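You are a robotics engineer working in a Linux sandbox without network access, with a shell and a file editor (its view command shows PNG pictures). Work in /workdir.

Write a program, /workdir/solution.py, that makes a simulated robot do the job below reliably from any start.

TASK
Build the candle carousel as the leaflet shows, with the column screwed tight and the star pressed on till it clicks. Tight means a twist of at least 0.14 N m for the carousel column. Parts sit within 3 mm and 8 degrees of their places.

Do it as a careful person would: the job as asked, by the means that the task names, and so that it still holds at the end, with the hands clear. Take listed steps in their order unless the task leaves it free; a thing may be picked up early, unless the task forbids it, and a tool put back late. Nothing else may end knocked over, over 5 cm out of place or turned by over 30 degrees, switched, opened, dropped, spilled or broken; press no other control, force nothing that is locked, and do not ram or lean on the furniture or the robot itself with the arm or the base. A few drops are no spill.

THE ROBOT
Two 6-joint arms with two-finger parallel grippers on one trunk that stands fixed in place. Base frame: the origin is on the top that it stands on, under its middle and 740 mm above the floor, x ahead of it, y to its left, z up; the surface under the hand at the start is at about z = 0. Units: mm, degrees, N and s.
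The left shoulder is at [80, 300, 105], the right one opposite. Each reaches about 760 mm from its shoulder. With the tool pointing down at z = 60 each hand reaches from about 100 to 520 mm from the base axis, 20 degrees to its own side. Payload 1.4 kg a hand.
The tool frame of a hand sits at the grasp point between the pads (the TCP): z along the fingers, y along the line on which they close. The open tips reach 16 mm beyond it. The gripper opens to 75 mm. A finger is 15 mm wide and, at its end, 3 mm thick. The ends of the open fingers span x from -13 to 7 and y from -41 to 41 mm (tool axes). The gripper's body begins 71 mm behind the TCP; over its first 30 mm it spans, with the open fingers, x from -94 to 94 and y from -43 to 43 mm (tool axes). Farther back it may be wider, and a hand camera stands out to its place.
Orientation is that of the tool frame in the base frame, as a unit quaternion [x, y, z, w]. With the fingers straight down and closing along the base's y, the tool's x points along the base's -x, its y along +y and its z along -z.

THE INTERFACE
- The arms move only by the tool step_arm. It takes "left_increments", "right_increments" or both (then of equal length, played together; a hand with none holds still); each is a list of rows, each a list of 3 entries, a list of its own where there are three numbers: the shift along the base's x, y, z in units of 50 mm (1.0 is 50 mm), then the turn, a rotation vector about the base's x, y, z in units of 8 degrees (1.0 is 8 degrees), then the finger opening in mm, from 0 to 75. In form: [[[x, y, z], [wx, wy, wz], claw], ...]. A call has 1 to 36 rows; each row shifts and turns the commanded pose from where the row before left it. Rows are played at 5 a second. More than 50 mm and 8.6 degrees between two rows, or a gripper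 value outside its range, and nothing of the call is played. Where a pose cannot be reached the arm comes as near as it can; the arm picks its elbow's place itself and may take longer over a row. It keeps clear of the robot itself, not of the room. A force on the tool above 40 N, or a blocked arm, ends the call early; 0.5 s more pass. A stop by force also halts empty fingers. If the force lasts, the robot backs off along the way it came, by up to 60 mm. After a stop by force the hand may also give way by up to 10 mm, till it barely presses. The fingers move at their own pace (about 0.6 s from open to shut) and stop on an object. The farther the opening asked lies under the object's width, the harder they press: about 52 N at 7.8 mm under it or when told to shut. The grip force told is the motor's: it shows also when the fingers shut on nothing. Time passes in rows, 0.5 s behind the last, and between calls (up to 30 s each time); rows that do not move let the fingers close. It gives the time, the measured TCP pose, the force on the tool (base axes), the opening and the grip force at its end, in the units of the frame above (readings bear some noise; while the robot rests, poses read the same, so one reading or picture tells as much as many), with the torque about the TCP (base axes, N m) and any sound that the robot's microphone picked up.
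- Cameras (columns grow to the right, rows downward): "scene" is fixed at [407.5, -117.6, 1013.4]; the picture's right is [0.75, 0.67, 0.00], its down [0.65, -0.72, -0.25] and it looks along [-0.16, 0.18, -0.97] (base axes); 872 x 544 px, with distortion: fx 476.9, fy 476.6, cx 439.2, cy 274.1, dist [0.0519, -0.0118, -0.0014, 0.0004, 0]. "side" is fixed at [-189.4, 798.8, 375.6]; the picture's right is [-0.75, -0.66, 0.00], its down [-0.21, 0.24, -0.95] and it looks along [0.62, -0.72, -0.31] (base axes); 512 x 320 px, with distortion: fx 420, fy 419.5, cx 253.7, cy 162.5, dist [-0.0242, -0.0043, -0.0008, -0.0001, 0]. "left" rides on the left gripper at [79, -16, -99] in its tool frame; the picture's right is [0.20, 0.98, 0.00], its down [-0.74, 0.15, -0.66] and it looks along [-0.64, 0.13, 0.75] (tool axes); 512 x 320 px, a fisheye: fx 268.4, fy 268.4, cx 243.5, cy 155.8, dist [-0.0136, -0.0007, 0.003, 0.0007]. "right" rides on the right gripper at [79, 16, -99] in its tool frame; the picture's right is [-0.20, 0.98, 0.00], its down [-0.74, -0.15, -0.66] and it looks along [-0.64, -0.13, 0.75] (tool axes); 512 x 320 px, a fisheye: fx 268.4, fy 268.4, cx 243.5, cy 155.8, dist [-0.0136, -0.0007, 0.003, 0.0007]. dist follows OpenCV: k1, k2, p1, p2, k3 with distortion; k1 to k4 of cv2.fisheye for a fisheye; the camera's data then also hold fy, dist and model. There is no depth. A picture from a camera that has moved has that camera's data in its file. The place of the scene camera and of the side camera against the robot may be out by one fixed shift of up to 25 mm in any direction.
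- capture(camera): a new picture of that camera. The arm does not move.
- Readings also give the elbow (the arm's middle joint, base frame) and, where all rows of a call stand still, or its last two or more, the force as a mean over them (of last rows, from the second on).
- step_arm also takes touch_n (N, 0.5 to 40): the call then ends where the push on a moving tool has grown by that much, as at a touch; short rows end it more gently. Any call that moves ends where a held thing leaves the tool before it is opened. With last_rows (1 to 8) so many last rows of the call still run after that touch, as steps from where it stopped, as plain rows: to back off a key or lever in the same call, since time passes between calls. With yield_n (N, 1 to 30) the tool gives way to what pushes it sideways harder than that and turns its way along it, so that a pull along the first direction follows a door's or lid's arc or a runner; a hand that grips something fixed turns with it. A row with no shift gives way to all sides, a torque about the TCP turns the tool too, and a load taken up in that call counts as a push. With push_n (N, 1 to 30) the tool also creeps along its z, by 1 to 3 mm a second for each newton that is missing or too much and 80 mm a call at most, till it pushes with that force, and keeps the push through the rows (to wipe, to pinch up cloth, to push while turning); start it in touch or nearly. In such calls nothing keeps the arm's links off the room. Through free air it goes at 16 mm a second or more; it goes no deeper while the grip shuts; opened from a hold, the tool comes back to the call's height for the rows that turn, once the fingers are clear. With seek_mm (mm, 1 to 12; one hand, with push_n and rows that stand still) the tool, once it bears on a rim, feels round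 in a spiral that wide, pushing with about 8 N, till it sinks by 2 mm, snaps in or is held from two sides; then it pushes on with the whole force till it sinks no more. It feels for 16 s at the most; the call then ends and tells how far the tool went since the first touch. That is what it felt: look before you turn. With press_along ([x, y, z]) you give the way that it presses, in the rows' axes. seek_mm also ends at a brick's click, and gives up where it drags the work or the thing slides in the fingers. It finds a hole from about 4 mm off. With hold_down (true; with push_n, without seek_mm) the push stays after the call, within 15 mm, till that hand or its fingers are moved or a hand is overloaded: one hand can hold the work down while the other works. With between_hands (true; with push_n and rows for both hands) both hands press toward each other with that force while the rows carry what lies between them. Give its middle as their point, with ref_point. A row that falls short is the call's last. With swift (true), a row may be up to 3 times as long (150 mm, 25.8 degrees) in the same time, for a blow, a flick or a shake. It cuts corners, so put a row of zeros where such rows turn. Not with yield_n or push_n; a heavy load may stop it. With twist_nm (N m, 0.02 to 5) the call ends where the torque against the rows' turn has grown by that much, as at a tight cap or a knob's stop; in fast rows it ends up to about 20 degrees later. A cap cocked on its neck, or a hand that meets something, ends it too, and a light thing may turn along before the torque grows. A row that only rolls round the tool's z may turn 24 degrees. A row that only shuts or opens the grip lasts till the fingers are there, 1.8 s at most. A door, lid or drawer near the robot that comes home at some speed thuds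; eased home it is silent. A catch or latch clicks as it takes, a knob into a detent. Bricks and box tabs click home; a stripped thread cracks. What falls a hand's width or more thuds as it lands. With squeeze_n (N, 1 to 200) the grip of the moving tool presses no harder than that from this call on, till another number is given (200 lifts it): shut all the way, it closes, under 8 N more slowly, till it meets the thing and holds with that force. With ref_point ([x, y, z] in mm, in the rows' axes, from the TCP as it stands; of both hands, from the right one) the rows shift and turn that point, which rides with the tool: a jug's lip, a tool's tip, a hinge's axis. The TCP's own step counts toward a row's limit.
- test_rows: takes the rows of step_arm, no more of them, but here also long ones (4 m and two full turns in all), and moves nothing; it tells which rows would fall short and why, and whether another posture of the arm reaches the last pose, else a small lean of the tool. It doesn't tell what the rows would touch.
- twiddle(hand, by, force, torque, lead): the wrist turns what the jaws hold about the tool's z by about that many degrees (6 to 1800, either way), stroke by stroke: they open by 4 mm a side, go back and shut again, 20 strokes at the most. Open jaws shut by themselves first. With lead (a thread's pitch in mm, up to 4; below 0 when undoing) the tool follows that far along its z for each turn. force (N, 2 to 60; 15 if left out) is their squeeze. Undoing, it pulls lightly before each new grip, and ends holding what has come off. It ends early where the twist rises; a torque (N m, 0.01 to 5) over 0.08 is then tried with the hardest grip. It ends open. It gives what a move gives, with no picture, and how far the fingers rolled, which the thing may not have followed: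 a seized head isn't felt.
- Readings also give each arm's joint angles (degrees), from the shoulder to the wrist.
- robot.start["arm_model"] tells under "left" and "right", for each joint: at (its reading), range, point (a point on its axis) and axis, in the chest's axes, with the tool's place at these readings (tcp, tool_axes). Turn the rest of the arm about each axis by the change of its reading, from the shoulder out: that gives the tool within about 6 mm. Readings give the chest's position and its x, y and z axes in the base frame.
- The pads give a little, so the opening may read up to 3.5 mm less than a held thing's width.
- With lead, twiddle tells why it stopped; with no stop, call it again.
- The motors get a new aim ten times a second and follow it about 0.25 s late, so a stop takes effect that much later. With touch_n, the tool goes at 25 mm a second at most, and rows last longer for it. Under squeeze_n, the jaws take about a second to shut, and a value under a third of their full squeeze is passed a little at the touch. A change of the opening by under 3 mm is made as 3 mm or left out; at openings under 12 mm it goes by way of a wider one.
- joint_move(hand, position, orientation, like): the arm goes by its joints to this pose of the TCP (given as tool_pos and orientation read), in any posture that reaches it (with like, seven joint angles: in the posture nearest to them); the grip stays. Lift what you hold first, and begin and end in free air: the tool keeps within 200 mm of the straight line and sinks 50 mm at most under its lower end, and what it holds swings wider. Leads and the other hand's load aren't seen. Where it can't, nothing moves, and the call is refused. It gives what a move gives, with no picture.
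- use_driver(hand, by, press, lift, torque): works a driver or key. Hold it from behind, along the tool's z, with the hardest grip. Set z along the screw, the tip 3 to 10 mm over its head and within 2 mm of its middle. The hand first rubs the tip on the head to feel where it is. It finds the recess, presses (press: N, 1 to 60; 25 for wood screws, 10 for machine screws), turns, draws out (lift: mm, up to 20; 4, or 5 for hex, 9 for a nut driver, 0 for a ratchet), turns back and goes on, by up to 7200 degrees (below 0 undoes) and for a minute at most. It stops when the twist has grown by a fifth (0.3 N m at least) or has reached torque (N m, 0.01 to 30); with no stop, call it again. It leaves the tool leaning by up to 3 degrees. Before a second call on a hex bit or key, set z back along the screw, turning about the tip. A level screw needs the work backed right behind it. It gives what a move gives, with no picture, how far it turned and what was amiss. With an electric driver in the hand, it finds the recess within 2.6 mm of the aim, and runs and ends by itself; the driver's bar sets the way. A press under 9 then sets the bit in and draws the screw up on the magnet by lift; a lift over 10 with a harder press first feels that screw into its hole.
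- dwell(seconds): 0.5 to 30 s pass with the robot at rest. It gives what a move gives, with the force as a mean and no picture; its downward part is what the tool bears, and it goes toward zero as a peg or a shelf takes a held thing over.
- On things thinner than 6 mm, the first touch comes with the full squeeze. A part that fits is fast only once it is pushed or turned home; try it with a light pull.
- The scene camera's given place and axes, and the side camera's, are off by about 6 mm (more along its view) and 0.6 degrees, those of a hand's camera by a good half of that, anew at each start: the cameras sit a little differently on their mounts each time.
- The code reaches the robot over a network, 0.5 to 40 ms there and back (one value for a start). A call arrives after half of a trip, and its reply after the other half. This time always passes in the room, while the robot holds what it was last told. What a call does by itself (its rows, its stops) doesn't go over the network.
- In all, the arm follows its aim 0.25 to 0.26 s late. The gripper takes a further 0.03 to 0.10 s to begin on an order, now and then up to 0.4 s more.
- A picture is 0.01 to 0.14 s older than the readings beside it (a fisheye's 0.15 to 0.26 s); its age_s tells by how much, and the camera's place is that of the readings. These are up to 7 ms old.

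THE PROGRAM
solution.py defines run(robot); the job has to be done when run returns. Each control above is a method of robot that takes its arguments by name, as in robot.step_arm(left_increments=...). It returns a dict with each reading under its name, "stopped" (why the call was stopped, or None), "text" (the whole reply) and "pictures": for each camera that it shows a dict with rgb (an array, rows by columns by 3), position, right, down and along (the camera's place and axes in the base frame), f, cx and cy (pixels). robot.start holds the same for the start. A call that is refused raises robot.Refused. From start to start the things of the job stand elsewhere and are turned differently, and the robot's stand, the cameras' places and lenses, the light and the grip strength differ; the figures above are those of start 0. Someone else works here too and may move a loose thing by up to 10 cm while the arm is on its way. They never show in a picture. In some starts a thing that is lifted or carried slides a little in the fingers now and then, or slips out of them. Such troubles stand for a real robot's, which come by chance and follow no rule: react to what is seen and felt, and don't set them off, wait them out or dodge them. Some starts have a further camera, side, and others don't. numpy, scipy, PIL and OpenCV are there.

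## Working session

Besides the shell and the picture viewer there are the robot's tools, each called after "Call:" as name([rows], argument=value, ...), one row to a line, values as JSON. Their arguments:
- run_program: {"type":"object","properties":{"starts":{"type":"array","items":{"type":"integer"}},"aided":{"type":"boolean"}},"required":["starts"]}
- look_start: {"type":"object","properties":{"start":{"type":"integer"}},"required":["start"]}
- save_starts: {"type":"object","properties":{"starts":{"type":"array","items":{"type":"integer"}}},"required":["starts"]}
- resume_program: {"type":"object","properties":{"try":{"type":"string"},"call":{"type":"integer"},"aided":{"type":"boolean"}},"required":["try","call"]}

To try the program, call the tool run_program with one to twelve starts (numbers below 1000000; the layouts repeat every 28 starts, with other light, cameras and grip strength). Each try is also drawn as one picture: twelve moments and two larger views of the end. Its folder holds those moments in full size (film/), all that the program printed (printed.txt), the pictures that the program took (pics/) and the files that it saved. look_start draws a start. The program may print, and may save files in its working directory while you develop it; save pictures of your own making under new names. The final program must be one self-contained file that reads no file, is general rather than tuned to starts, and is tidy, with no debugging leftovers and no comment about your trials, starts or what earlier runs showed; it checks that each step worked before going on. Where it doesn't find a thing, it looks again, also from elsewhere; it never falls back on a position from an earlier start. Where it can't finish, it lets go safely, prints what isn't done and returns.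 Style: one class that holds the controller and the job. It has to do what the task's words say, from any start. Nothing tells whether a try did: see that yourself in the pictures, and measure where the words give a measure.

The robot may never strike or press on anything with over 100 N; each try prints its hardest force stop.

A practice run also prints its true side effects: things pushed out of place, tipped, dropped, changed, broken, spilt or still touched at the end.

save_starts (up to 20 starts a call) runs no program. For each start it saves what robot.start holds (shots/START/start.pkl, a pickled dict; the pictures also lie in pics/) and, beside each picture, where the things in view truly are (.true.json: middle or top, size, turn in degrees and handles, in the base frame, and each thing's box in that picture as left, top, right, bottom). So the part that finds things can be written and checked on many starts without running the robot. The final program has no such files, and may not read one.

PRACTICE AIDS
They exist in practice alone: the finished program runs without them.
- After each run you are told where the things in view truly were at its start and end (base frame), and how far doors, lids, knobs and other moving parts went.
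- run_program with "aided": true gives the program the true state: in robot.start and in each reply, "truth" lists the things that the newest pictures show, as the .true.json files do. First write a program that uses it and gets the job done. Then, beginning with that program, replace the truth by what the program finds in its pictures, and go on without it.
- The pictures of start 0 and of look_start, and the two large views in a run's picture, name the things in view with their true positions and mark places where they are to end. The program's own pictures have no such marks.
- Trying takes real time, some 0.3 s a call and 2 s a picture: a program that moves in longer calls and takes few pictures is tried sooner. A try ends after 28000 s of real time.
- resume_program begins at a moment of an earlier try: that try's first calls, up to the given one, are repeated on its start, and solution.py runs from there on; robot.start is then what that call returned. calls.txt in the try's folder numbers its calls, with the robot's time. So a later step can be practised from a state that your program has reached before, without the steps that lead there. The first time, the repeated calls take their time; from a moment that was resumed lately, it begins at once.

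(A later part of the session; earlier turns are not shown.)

```bash
cd /workdir
cat > dev/lib1.py <<'EOF'
import numpy as np, pickle, os, time, sys
sys.path.insert(0,'/workdir/dev')
from scipy.spatial.transform import Rotation as Rot
import cv2
np.set_printoptions(precision=2, suppress=True, linewidth=160)
DOWN = np.diag([-1., 1., -1.])
def rz(a): return Rot.from_euler('z', a, degrees=True).as_matrix()
def ry(a): return Rot.from_euler('y', a, degrees=True).as_matrix()
def rx(a): return Rot.from_euler('x', a, degrees=True).as_matrix()
def ori(az, tilt): return rz(az) @ ry(-tilt) @ DOWN
def azim(h, p): return np.degrees(np.arctan2(p[1]-(300 if h=='left' else -300), p[0]-60))
class D:
    def __init__(s, robot):
        s.r = robot; s.last = dict(robot.start); s.op = {h: s.last[h+'_opening'] for h in ('left','right')}
        s.log = []; s.cmd = {h: s.pose(h) for h in s.op}; s.moves=[]
    def pose(s, h):
        return np.array(s.last[h+'_tool_pos'], float), Rot.from_quat(s.last[h+'_orientation']).as_matrix()
    def upd(s, rep):
        s.last.update(rep); return rep
    def rows(s, dp, dw, op, step=30., turn=7., n=None, hold=0):
        if n is None: n = int(max(1, np.ceil(np.linalg.norm(dp)/step), np.ceil(np.linalg.norm(dw)/turn)))
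        return [[list(map(float, np.asarray(dp)/n/50)), list(map(float, np.asarray(dw)/n/8)), float(op)] for _ in range(n)] + [[[0,0,0],[0,0,0],float(op)]]*hold
    def rel(s, h, dp, dw=(0,0,0), op=None, step=30., turn=7., n=None, hold=0, **kw):
        if op is not None: s.op[h] = op
        rows = s.rows(dp, dw, s.op[h], step, turn, n, hold)
        for i in range(0, len(rows), 36):
            rep = s.upd(s.r.step_arm(**{h+'_increments': rows[i:i+36]}, **kw))
            if rep['stopped']: print('STOP', rep['stopped']); break
        for k in rep:
            if 'out of reach' in k: print(k, rep[k])
        s.cmd[h] = (s.cmd[h][0]+dp, Rot.from_rotvec(np.radians(dw)).as_matrix() @ s.cmd[h][1])
        s.moves.append((h, s.cmd[h], {k: v for k, v in rep.items() if k!='pictures'}))
        return rep
    def go(s, h, p, R=None, op=None, quiet=False, **kw):
        p0, R0 = s.cmd[h]
        if R is None: R = R0
        dw = np.degrees(Rot.from_matrix(R @ R0.T).as_rotvec())
        rep = s.rel(h, np.asarray(p, float)-p0, dw, op, **kw)
        p1, R1 = s.pose(h)
        if not quiet: print(h, 'go', np.asarray(p, float), 'err', p1-p, np.degrees(Rot.from_matrix(R1 @ R.T).as_rotvec()), 'F', rep[h+'_contact_force'], 'J', rep[h+'_joint angles'], 't', rep['time'])
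        return rep
    def cap(s, cam, name=None):
        rep = s.upd(s.r.capture(camera=cam))
        s.log.append((name, cam, dict(rep), dict(s.cmd)))
        return rep['pictures'][cam]
    def save(s):
        pickle.dump((s.log, s.moves), open('log.pkl', 'wb'))
EOF
cat > dev/e2.py <<'EOF'
def run(robot):
    d = D(robot)
    T = robot.start['truth']
    print(type(T), str(T)[:300])
    def view(h, name, p, tilt, back, up, az=None):
        p = np.array(p, float)
        if az is None: az = azim(h, p)
        R = ori(az, tilt)
        d.go(h, p - back*rz(az)[:,0] + [0,0,up], R, hold=2)
        d.cap(h, name)
    d.go('right', [380,-290,170], ori(0,25))
    view('right','wheel',[496,-212,19],25,10,70)
    view('right','wheel',[496,-212,19],10,-10,55)
    view('right','wheel',[496,-212,19],35,75,40)
    d.go('right', [380,-270,100], ori(0,20))
    view('right','bell',[374,-283,20],0,0,25)
    view('right','bell',[374,-283,20],-15,-25,45)
    view('right','bell',[374,-283,20],35,-15,18)
    d.go('right', [374,-250,120], ori(30,25))
    view('right','col',[430,-45,50],40,10,0)
    view('right','col',[430,-45,100],45,0,0)
    view('right','col',[430,-45,160],45,-20,0)
    view('right','col',[430,-45,220],25,-10,0)
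    view('right','col',[430,-45,220],25,80,0)
    d.go('right', [300,-130,150], ori(45,10))
    view('right','yoke',[259,-118,20],0,-10,45,az=60)
    view('right','yoke',[259,-118,20],35,-15,20,az=70)
    view('right','yoke',[259,-118,20],-15,-35,60,az=60)
    d.go('right', [300,-250,150], ori(10,10))
    d.go('left', [390,295,150], ori(0,10))
    view('left','collar',[379,306,19],0,-15,30,az=-30)
    view('left','collar',[379,306,19],-15,-35,50,az=-30)
    view('left','collar',[379,306,19],30,-15,12,az=-60)
    d.go('left', [390,295,150], ori(0,10))
    view('left','star',[328,465,15],-10,-35,60)
    view('left','star',[328,465,15],0,-15,45,az=90)
    view('left','candle',[270,350,100],0,-20,25,az=0)
    view('left','candle',[270,350,100],30,-60,20,az=0)
    d.go('left', [330,200,160], ori(-30,15))
    view('left','dish',[316,99,20],0,0,100)
    view('left','dish',[316,99,20],0,-15,45)
    view('left','dish',[316,99,20],30,-15,45,az=-15)
    view('left','dish',[316,99,20],40,-15,40,az=-15)
    d.save()
EOF
cat dev/lib1.py dev/e2.py > solution.py
```

```text
(no output)
```

Call:
run_program(starts=[0], aided=true)

```text
start 0: the program ran to its end; ended at 62 s after 58 calls; force stops 0; side effects: none; picture: runs/004_start0/film.png
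truly, at the start (base frame, mm): carousel dish middle [316.0, 99.0, 21.0], turned -78.0 degrees; short red candle middle [270.0, 416.0, 51.0], turned -90.0 degrees; short red candle middle [270.0, 372.0, 51.0], turned -90.0 degrees; short red candle middle [270.0, 328.0, 51.0], turned -90.0 degrees; short red candle middle [270.0, 284.0, 51.0], turned -90.0 degrees; bell yoke middle [259.0, -118.0, 23.0], turned -17.0 degrees; chime bell middle [216.0, -197.0, 20.0], turned 78.0 degrees; chime bell middle [374.0, -283.0, 20.0], turned -86.0 degrees; carousel collar middle [379.0, 306.0, 19.0], turned 54.0 degrees; vane wheel middle [496.0, -212.0, 19.0], turned 115.0 degrees; carousel column middle [430.0, -45.0, 97.0], turned -90.0 degrees; top star middle [328.0, 465.0, 15.0], turned -45.0 degrees; candle rack middle [270.0, 350.0, 18.0], turned -90.0 degrees; carousel leaflet middle [600.0, 301.0, 133.0], turned -89.0 degrees; blue prep board middle [340.0, 100.0, 4.0], turned -90.0 degrees
truly, at the end (base frame, mm): carousel dish middle [316.0, 99.0, 21.0], turned -78.0 degrees; short red candle middle [270.0, 416.0, 51.0], turned -90.0 degrees; short red candle middle [270.0, 372.0, 51.0], turned -90.0 degrees; short red candle middle [270.0, 328.0, 51.0], turned -90.0 degrees; short red candle middle [270.0, 284.0, 51.0], turned -90.0 degrees; bell yoke middle [259.0, -118.0, 23.0], turned -17.0 degrees; chime bell middle [216.0, -197.0, 20.0], turned 78.0 degrees; chime bell middle [374.0, -283.0, 20.0], turned -86.0 degrees; carousel collar middle [379.0, 306.0, 19.0], turned 54.0 degrees; vane wheel middle [496.0, -212.0, 19.0], turned 115.0 degrees; carousel column middle [430.0, -45.0, 97.0], turned -91.0 degrees; top star middle [328.0, 465.0, 15.0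], turned -45.0 degrees; blue prep board middle [340.0, 100.0, 4.0], turned -90.0 degrees; candle rack middle [270.0, 350.0, 18.0], turned -90.0 degrees; carousel leaflet middle [600.0, 301.0, 133.0], turned -89.0 degrees
 5.3 ] [ 0.77  0.05 -0.51] F [1.3, 0.4, 2.2] J [45.3, 11.4, 0.0, 104.5, 63.6, 89.5, -14.2] t 26.8
right go [ 264.13 -103.9    40.  ] err [-1.43  0.2  -0.8 ] [-0.52  0.46 -0.11] F [2.0, 2.9, 0.6] J [37.7, -12.6, 0.0, 139.1, 23.5, 72.3, -27.3] t 29.0
right go [276.5  -87.69  80.  ] err [-0.5  -0.91 -0.3 ] [ 1.04 -0.05  0.3 ] F [-3.0, -4.5, -0.8] J [47.6, 29.7, 0.0, 81.4, 82.7, 92.6, -12.4] t 31.5
right go [ 300. -250.  150.] err [-2.2  0.5  0.3] [-0.76  0.6   0.66] F [3.9, 2.2, 3.0] J [12.3, -5.0, 0.0, 102.7, 73.0, 90.8, 1.6] t 33.8
left go [390. 295. 150.] err [ 1.1 -0.7 -1.9] [-0.33  0.48 -0.14] F [4.6, 0.3, 2.7] J [0.7, 14.1, 0.0, 82.5, 73.9, 89.7, 0.6] t 34.7
left go [391.99 298.5   49.  ] err [3.11 1.2  6.5 ] [-0.29 -0.63  0.82] F [-1.2, 0.8, 1.7] J [3.2, 23.3, 0.0, 92.1, 63.9, 89.7, -26.0] t 36.6
left go [409.31 288.5   69.  ] err [0.19 1.1  2.7 ] [-0.53 -0.34  0.12] F [-5.8, 2.1, -0.8] J [6.9, 40.4, 0.0, 66.2, 86.9, 95.3, -22.4] t 38.2
left go [386.5  293.01  31.  ] err [-1.   -0.21 -3.5 ] [0.38 1.19 0.29] F [3.2, 0.4, 0.0] J [-5.8, 8.8, 0.0, 118.1, 40.9, 63.4, -62.4] t 40.7
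left go [390. 295. 150.] err [-0.3 -0.7 -1.1] [-0.47 -0.21  0.07] F [-5.7, 0.0, -2.6] J [0.8, 13.2, 0.0, 83.4, 73.1, 89.7, 0.8] t 43.1
left go [357.8  483.35  75.  ] err [ 0.6  -0.45  1.6 ] [ 0.19 -0.76  0.07] F [-4.6, -3.1, -1.2] J [-31.6, 37.3, 0.0, 68.4, 83.6, 89.7, 0.0] t 45.4
left go [328. 480.  60.] err [ 1.3 -1.9 -2.5] [-0.57  0.24 -0.49] F [2.8, 2.3, 1.0] J [-39.6, 19.0, 0.0, 97.8, 63.7, 89.6, 49.9] t 48.2
left go [290. 350. 125.] err [ 4.1  0.6 -3.3] [-0.34  0.    0.8 ] F [2.7, -0.1, 0.5] J [-10.6, 2.4, 0.0, 102.9, 74.8, 89.8, -9.8] t 51.7
left go [330. 350. 120.] err [ 0.1  0.3 -0.2] [0.08 0.82 0.14] F [2.0, -1.1, 2.3] J [-12.4, -16.5, 0.0, 121.8, 46.0, 84.1, -10.8] t 53.7
left go [330. 200. 160.] err [-1.3 -0.1 -1.8] [-0.57 -0.19  0.14] F [-2.0, 1.8, -3.3] J [20.1, -0.9, 0.0, 97.2, 68.6, 87.0, -9.3] t 55.5
left go [316.  99. 120.] err [ 1.1  1.6 -0.4] [-0.69 -0.25 -0.04] F [-3.4, 3.9, -2.5] J [37.7, 21.0, 0.0, 80.8, 77.7, 89.6, -0.5] t 57.2
left go [327.8   89.74  65.  ] err [ 3.6  -0.84  6.  ] [-0.87 -0.43 -0.04] F [1.0, 0.4, 0.8] J [37.7, 25.6, 0.0, 85.3, 68.3, 89.6, -0.5] t 58.5
left go [330.49  95.12  65.  ] err [ 1.91  0.88 -2.6 ] [ 0.02  0.77 -0.25] F [3.1, -2.6, 0.4] J [39.8, 1.3, 0.0, 119.6, 32.1, 101.6, 21.8] t 60.7
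left go [330.49  95.12  60.  ] err [ 0.11  1.08 -2.  ] [ 0.09  0.85 -0.05] F [2.1, -2.1, 0.3] J [42.5, -5.1, 0.0, 130.7, 18.5, 106.8, 22.0] t 62.0
```

```bash
cd /workdir; cat > dev/sheet.py <<'EOF'
import pickle, sys, cv2, numpy as np
def sheet(ims, out, cols=3, scale=1.0, labels=None):
    ims=[cv2.resize(i,None,fx=scale,fy=scale,interpolation=cv2.INTER_CUBIC if scale>1 else cv2.INTER_AREA) if scale!=1 else i.copy() for i in ims]
    H=max(i.shape[0] for i in ims); W=max(i.shape[1] for i in ims)
    rows=(len(ims)+cols-1)//cols
    S=np.zeros((rows*H,cols*W,3),np.uint8)
    for k,i in enumerate(ims):
        i=np.ascontiguousarray(i)
        if labels is not None: cv2.putText(i,str(labels[k]),(4,16),0,0.55,(0,0,0),3); cv2.putText(i,str(labels[k]),(4,16),0,0.55,(0,255,255),1)
        S[k//cols*H:k//cols*H+i.shape[0],k%cols*W:k%cols*W+i.shape[1]]=i
    cv2.imwrite(out,S)
EOF
python3 -c "
import sys; sys.path.insert(0,'dev')
from sheet import *
log,mv=pickle.load(open('runs/004_start0/log.pkl','rb'))
ims=[l[2]['pictures'][l[1]]['rgb'][::-1,::-1,::-1] for l in log]
print(len(ims))
sheet(ims[:14],'tmp/a.png',4,1,[f'{i} {l[0]}' for i,l in enumerate(log)])
sheet(ims[14:],'tmp/b.png',4,1,[f'{i} {l[0]}' for i,l in enumerate(log)][14:])
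"; head -20 runs/004_start0/printed.txt | cut -c1-200
```

```text
25
<class 'list'> [{'name': 'carousel dish', 'centre': [316.0, 99.0, 21.0], 'size': [172.0, 172.0, 26.0], 'yaw': -78.0, 'tilt': 0, 'foot_top_z': [8.0, 34.0]}, {'name': 'short red candle', 'centre': [270.
right go [ 380. -290.  170.] err [ 0.6  0.3 -1.4] [0.2  0.76 0.16] F [4.6, -1.4, 3.2] J [1.9, -1.5, 0.0, 96.9, 60.5, 90.5, 1.6] t 1.4
right go [ 486.2  -213.98   89.  ] err [-5.5  -4.12  1.6 ] [-0.42  0.6  -0.79] F [-4.5, -0.9, -1.2] J [11.2, 21.9, 0.0, 86.9, 46.9, 90.5, 0.4] t 3.5
right go [ 505.8  -210.02   74.  ] err [ 1.4  -0.98  3.4 ] [-0.1  -0.73 -0.25] F [-7.1, -1.4, -1.3] J [11.3, 44.1, 0.0, 53.5, 71.7, 90.3, 0.1] t 5.1
right go [ 422.48 -226.84   59.  ] err [ 2.12 -1.56 -2.8 ] [-0.14  0.63 -0.48] F [4.2, 0.4, -0.4] J [11.1, 3.6, 0.0, 120.8, 21.4, 90.1, 0.2] t 6.8
right go [ 380. -270.  100.] err [-0.3  2.7 -3.1] [ 0.33 -0.04  0.76] F [1.6, 0.1, 0.1] J [6.0, 2.1, 0.0, 108.7, 49.1, 91.5, 4.9] t 8.0
right go [ 374. -283.   45.] err [1.1 1.9 1.2] [-0.32 -0.81 -0.23] F [-3.1, -0.3, -1.2] J [3.6, 20.5, 0.0, 98.2, 60.5, 90.4, 0.6] t 9.5
right go [ 398.96 -281.65   65.  ] err [0.04 1.45 0.9 ] [-0.28 -0.99 -0.17] F [-5.5, -0.4, -1.5] J [3.4, 39.9, 0.0, 68.3, 86.0, 90.2, 0.5] t 11.1
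right go [ 388.98 -282.19   38.  ] err [ 0.32  0.79 -3.1 ] [-0.11  0.67 -0.12] F [2.5, 1.9, -0.1] J [3.4, -3.6, 0.0, 133.3, 16.0, 90.3, 0.3] t 13.6
right go [ 374. -250.  120.] err [ 0.3 -1.7 -0.4] [ 0.06 -0.56 -0.69] F [-5.3, -2.1, -2.7] J [6.6, -2.9, 0.0, 109.5, 49.7, 80.6, -20.7] t 15.2
right go [421.77 -50.67  50.  ] err [-3.97 -3.93 -4.4 ] [-0.28  0.68  0.35] F [-2.4, -3.0, 0.3] J [34.3, 14.2, 0.0, 113.3, 13.2, 89.4, -0.4] t 17.7
right go [430. -45. 100.] err [  0.9  -1.4 -10.8] [-0.27  0.6   0.27] F [-1.8, -0.7, -1.4] J [34.2, 11.1, 0.0, 109.3, 15.2, 89.4, -0.4] t 19.1
right go [446.47 -33.65 160.  ] err [ 1.23 -2.35  1.  ] [ 0.63 -0.57  0.25] F [-3.7, -1.9, -3.2] J [34.1, 12.1, 0.0, 92.4, 29.8, 89.3, -0.5] t 20.6
right go [438.23 -39.33 220.  ] err [ 1.37 -2.37  2.7 ] [ 0.55 -0.75  0.07] F [5.4, 4.7, 4.1] J [34.2, 41.5, 0.0, 24.3, 88.2, 89.7, -0.4] t 22.2
right go [364.13 -90.4  220.  ] err [ 2.37 -1.6  -6.1 ] [-0.64  1.1   0.06] F [1.8, 0.8, 0.8] J [34.1, 12.7, 0.0, 70.4, 73.2, 89.7, -0.5] t 23.7
right go [ 300. -130.  150.] err [ 2.7 -0.7 -1.7] [-0.54  0.5  -0.93] F [4.4, 1.2, 2.7] J [35.5, 6.4, 0.0, 91.6, 72.8, 88.7, -8.5] t 25.1
right go [ 264.   -109.34   65.  ] err [-1.8   0.54  5.3 ] [ 0.77  0.05 -0.51] F [1.3, 0.4, 2.2] J [45.3, 11.4, 0.0, 104.5, 63.6, 89.5, -14.2] t 26.8
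right go [ 264.13 -103.9    40.  ] err [-1.43  0.2  -0.8 ] [-0.52  0.46 -0.11] F [2.0, 2.9, 0.6] J [37.7, -12.6, 0.0, 139.1, 23.5, 72.3, -27.3] t 29.0
right go [276.5  -87.69  80.  ] err [-0.5  -0.91 -0.3 ] [ 1.04 -0.05  0.3 ] F [-3.0, -4.5, -0.8] J [47.6, 29.7, 0.0, 81.4, 82.7, 92.6, -12.4] t 31.5
right go [ 300. -250.  150.] err [-2.2  0.5  0.3] [-0.76  0.6   0.66] F [3.9, 2.2, 3.0] J [12.3, -5.0, 0.0, 102.7, 73.0, 90.8, 1.6] t 33.8
```

View /workdir/tmp/a.png

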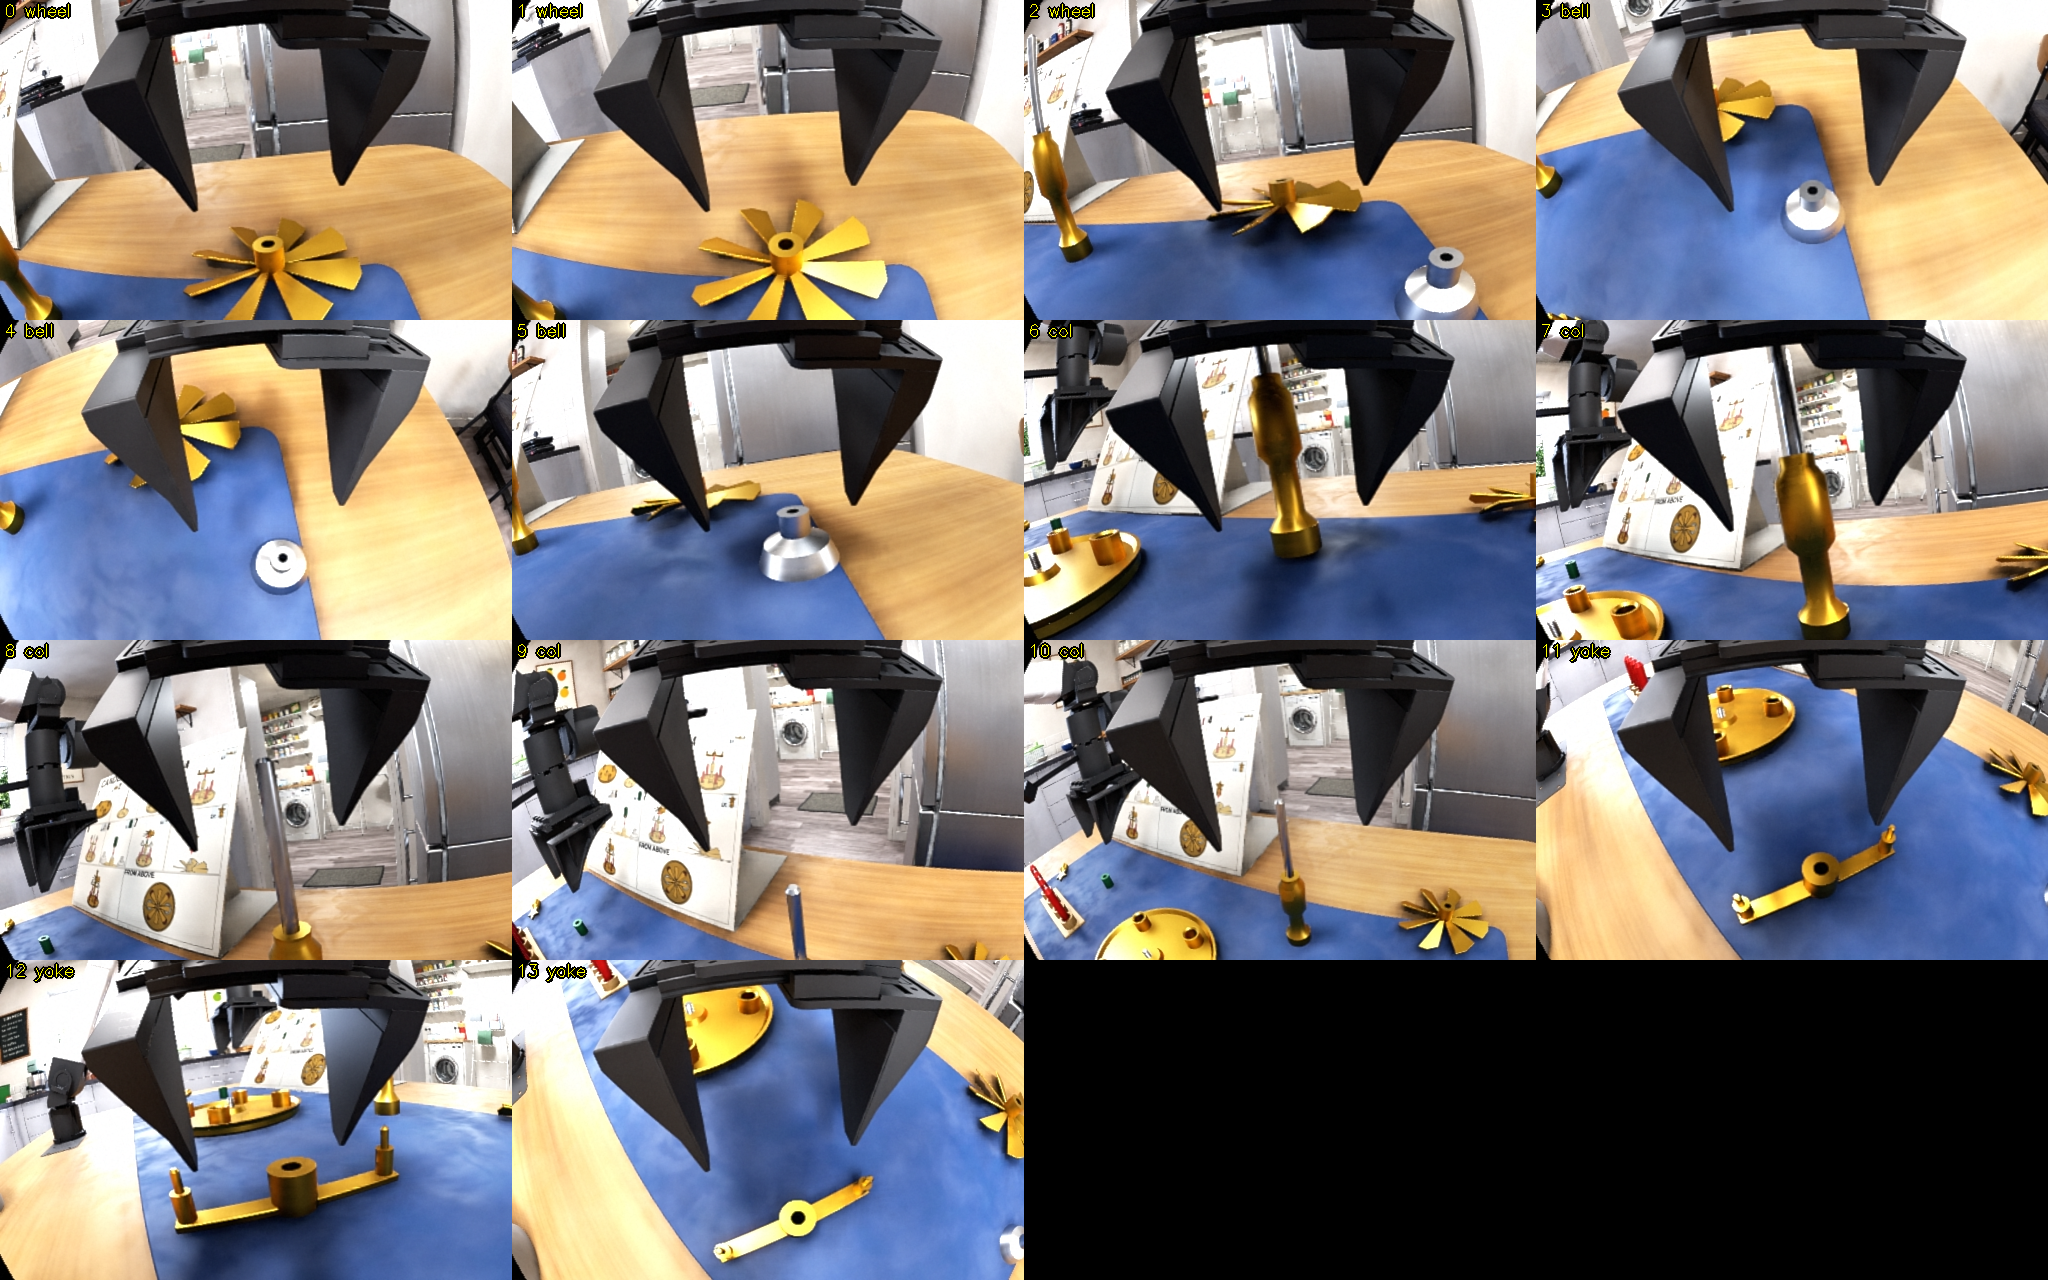

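View /workdir/tmp/b.png

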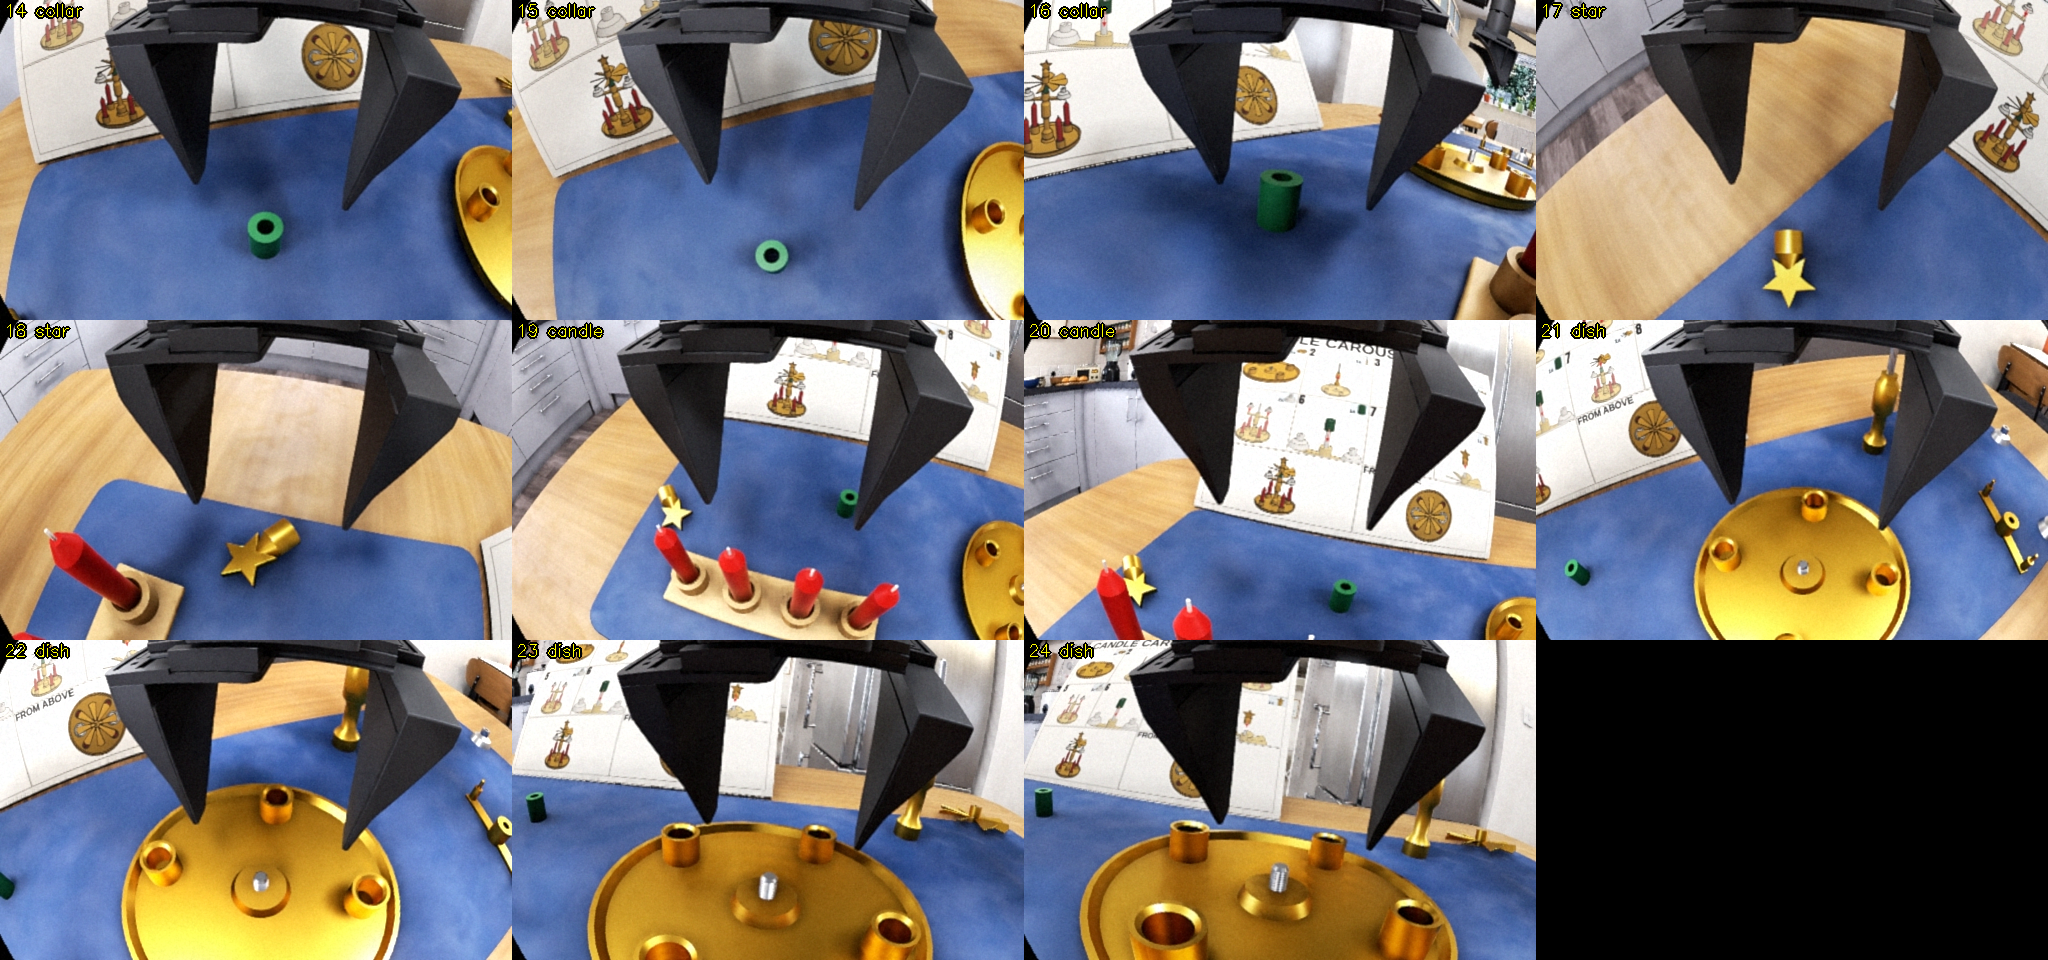

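```bash
cd /workdir; ls runs/004_start0/pics | head -20; python3 -c "
import sys; sys.path.insert(0,'dev')
from sheet import *
log,mv=pickle.load(open('runs/004_start0/log.pkl','rb'))
print(log[3][2]['truth'][:8]); print(log[3][2].keys()); print(log[3][2]['text'][:100])
print({k:v for k,v in log[3][2]['pictures']['right'].items() if k!='rgb'})
ims=[l[2]['pictures'][l[1]]['rgb'][::-1,::-1,::-1] for l in log]
def c(i,x,y,w=120,h=120): return ims[i][y-h//2:y+h//2,x-w//2:x+w//2]
cs=[c(1,274,255),c(2,258,200),c(5,286,222),c(4,280,245),c(6,268,190),c(6,252,100),c(7,262,180),c(8,265,160),c(9,282,258),c(12,185,240),c(12,295,228),c(12,380,195),c(16,256,200),c(17,252,258),c(18,260,230),c(18,75,245),c(24,252,245),c(24,150,258),c(24,395,258),c(23,300,205)]
sheet(cs,'tmp/a.png',5,3.3)
"
```

```text
000_left.json
000_left.png
000_right.json
000_right.png
000_scene.json
000_scene.png
000_side.json
000_side.png
003_right.json
003_right.png
006_right.json
006_right.png
008_right.json
008_right.png
011_right.json
011_right.png
014_right.json
014_right.png
016_right.json
016_right.png
[{'name': 'carousel dish', 'centre': [316.0, 99.0, 21.0], 'size': [172.0, 172.0, 26.0], 'yaw': -78.0, 'tilt': 0, 'foot_top_z': [8.0, 34.0]}, {'name': 'short red candle', 'centre': [270.0, 416.0, 51.0], 'size': [15.0, 15.0, 76.0], 'yaw': -90.0, 'tilt': 0, 'foot_top_z': [13.0, 89.0]}, {'name': 'short red candle', 'centre': [270.0, 372.0, 51.0], 'size': [15.0, 15.0, 76.0], 'yaw': -90.0, 'tilt': 0, 'foot_top_z': [13.0, 89.0]}, {'name': 'short red candle', 'centre': [270.0, 328.0, 51.0], 'size': [15.0, 15.0, 76.0], 'yaw': -90.0, 'tilt': 0, 'foot_top_z': [13.0, 89.0]}, {'name': 'short red candle', 'centre': [270.0, 284.0, 51.0], 'size': [15.0, 15.0, 76.0], 'yaw': -90.0, 'tilt': 0, 'foot_top_z': [13.0, 89.0]}, {'name':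 'bell yoke', 'centre': [259.0, -118.0, 23.0], 'size': [112.0, 22.0, 29.0], 'yaw': -17.0, 'tilt': 0, 'foot_top_z': [8.0, 37.0]}, {'name': 'chime bell', 'centre': [216.0, -197.0, 20.0], 'size': [38.0, 38.0, 24.0], 'yaw': 78.0, 'tilt': 0, 'foot_top_z': [8.0, 32.0]}, {'name': 'chime bell', 'centre': [374.0, -283.0, 20.0], 'size': [38.0, 38.0, 24.0], 'yaw': -86.0, 'tilt': 0, 'foot_top_z': [8.0, 32.0]}]
dict_keys(['stopped', 'text', 'taken', 'truth', 'pictures'])
taken
{'position': array([ 293.8, -268.1,  144.3]), 'right': array([ 0.1509,  0.9886, -0.0031]), 'down': array([ 0.7361, -0.1102,  0.6678]), 'along': array([ 0.6598, -0.103 , -0.7444]), 'f': 268.4, 'cx': 243.5, 'cy': 155.8, 'fy': 268.4, 'dist': array([-0.0136, -0.0007,  0.003 ,  0.0007]), 'model': 'fisheye', 'age_s': 0.239}
```

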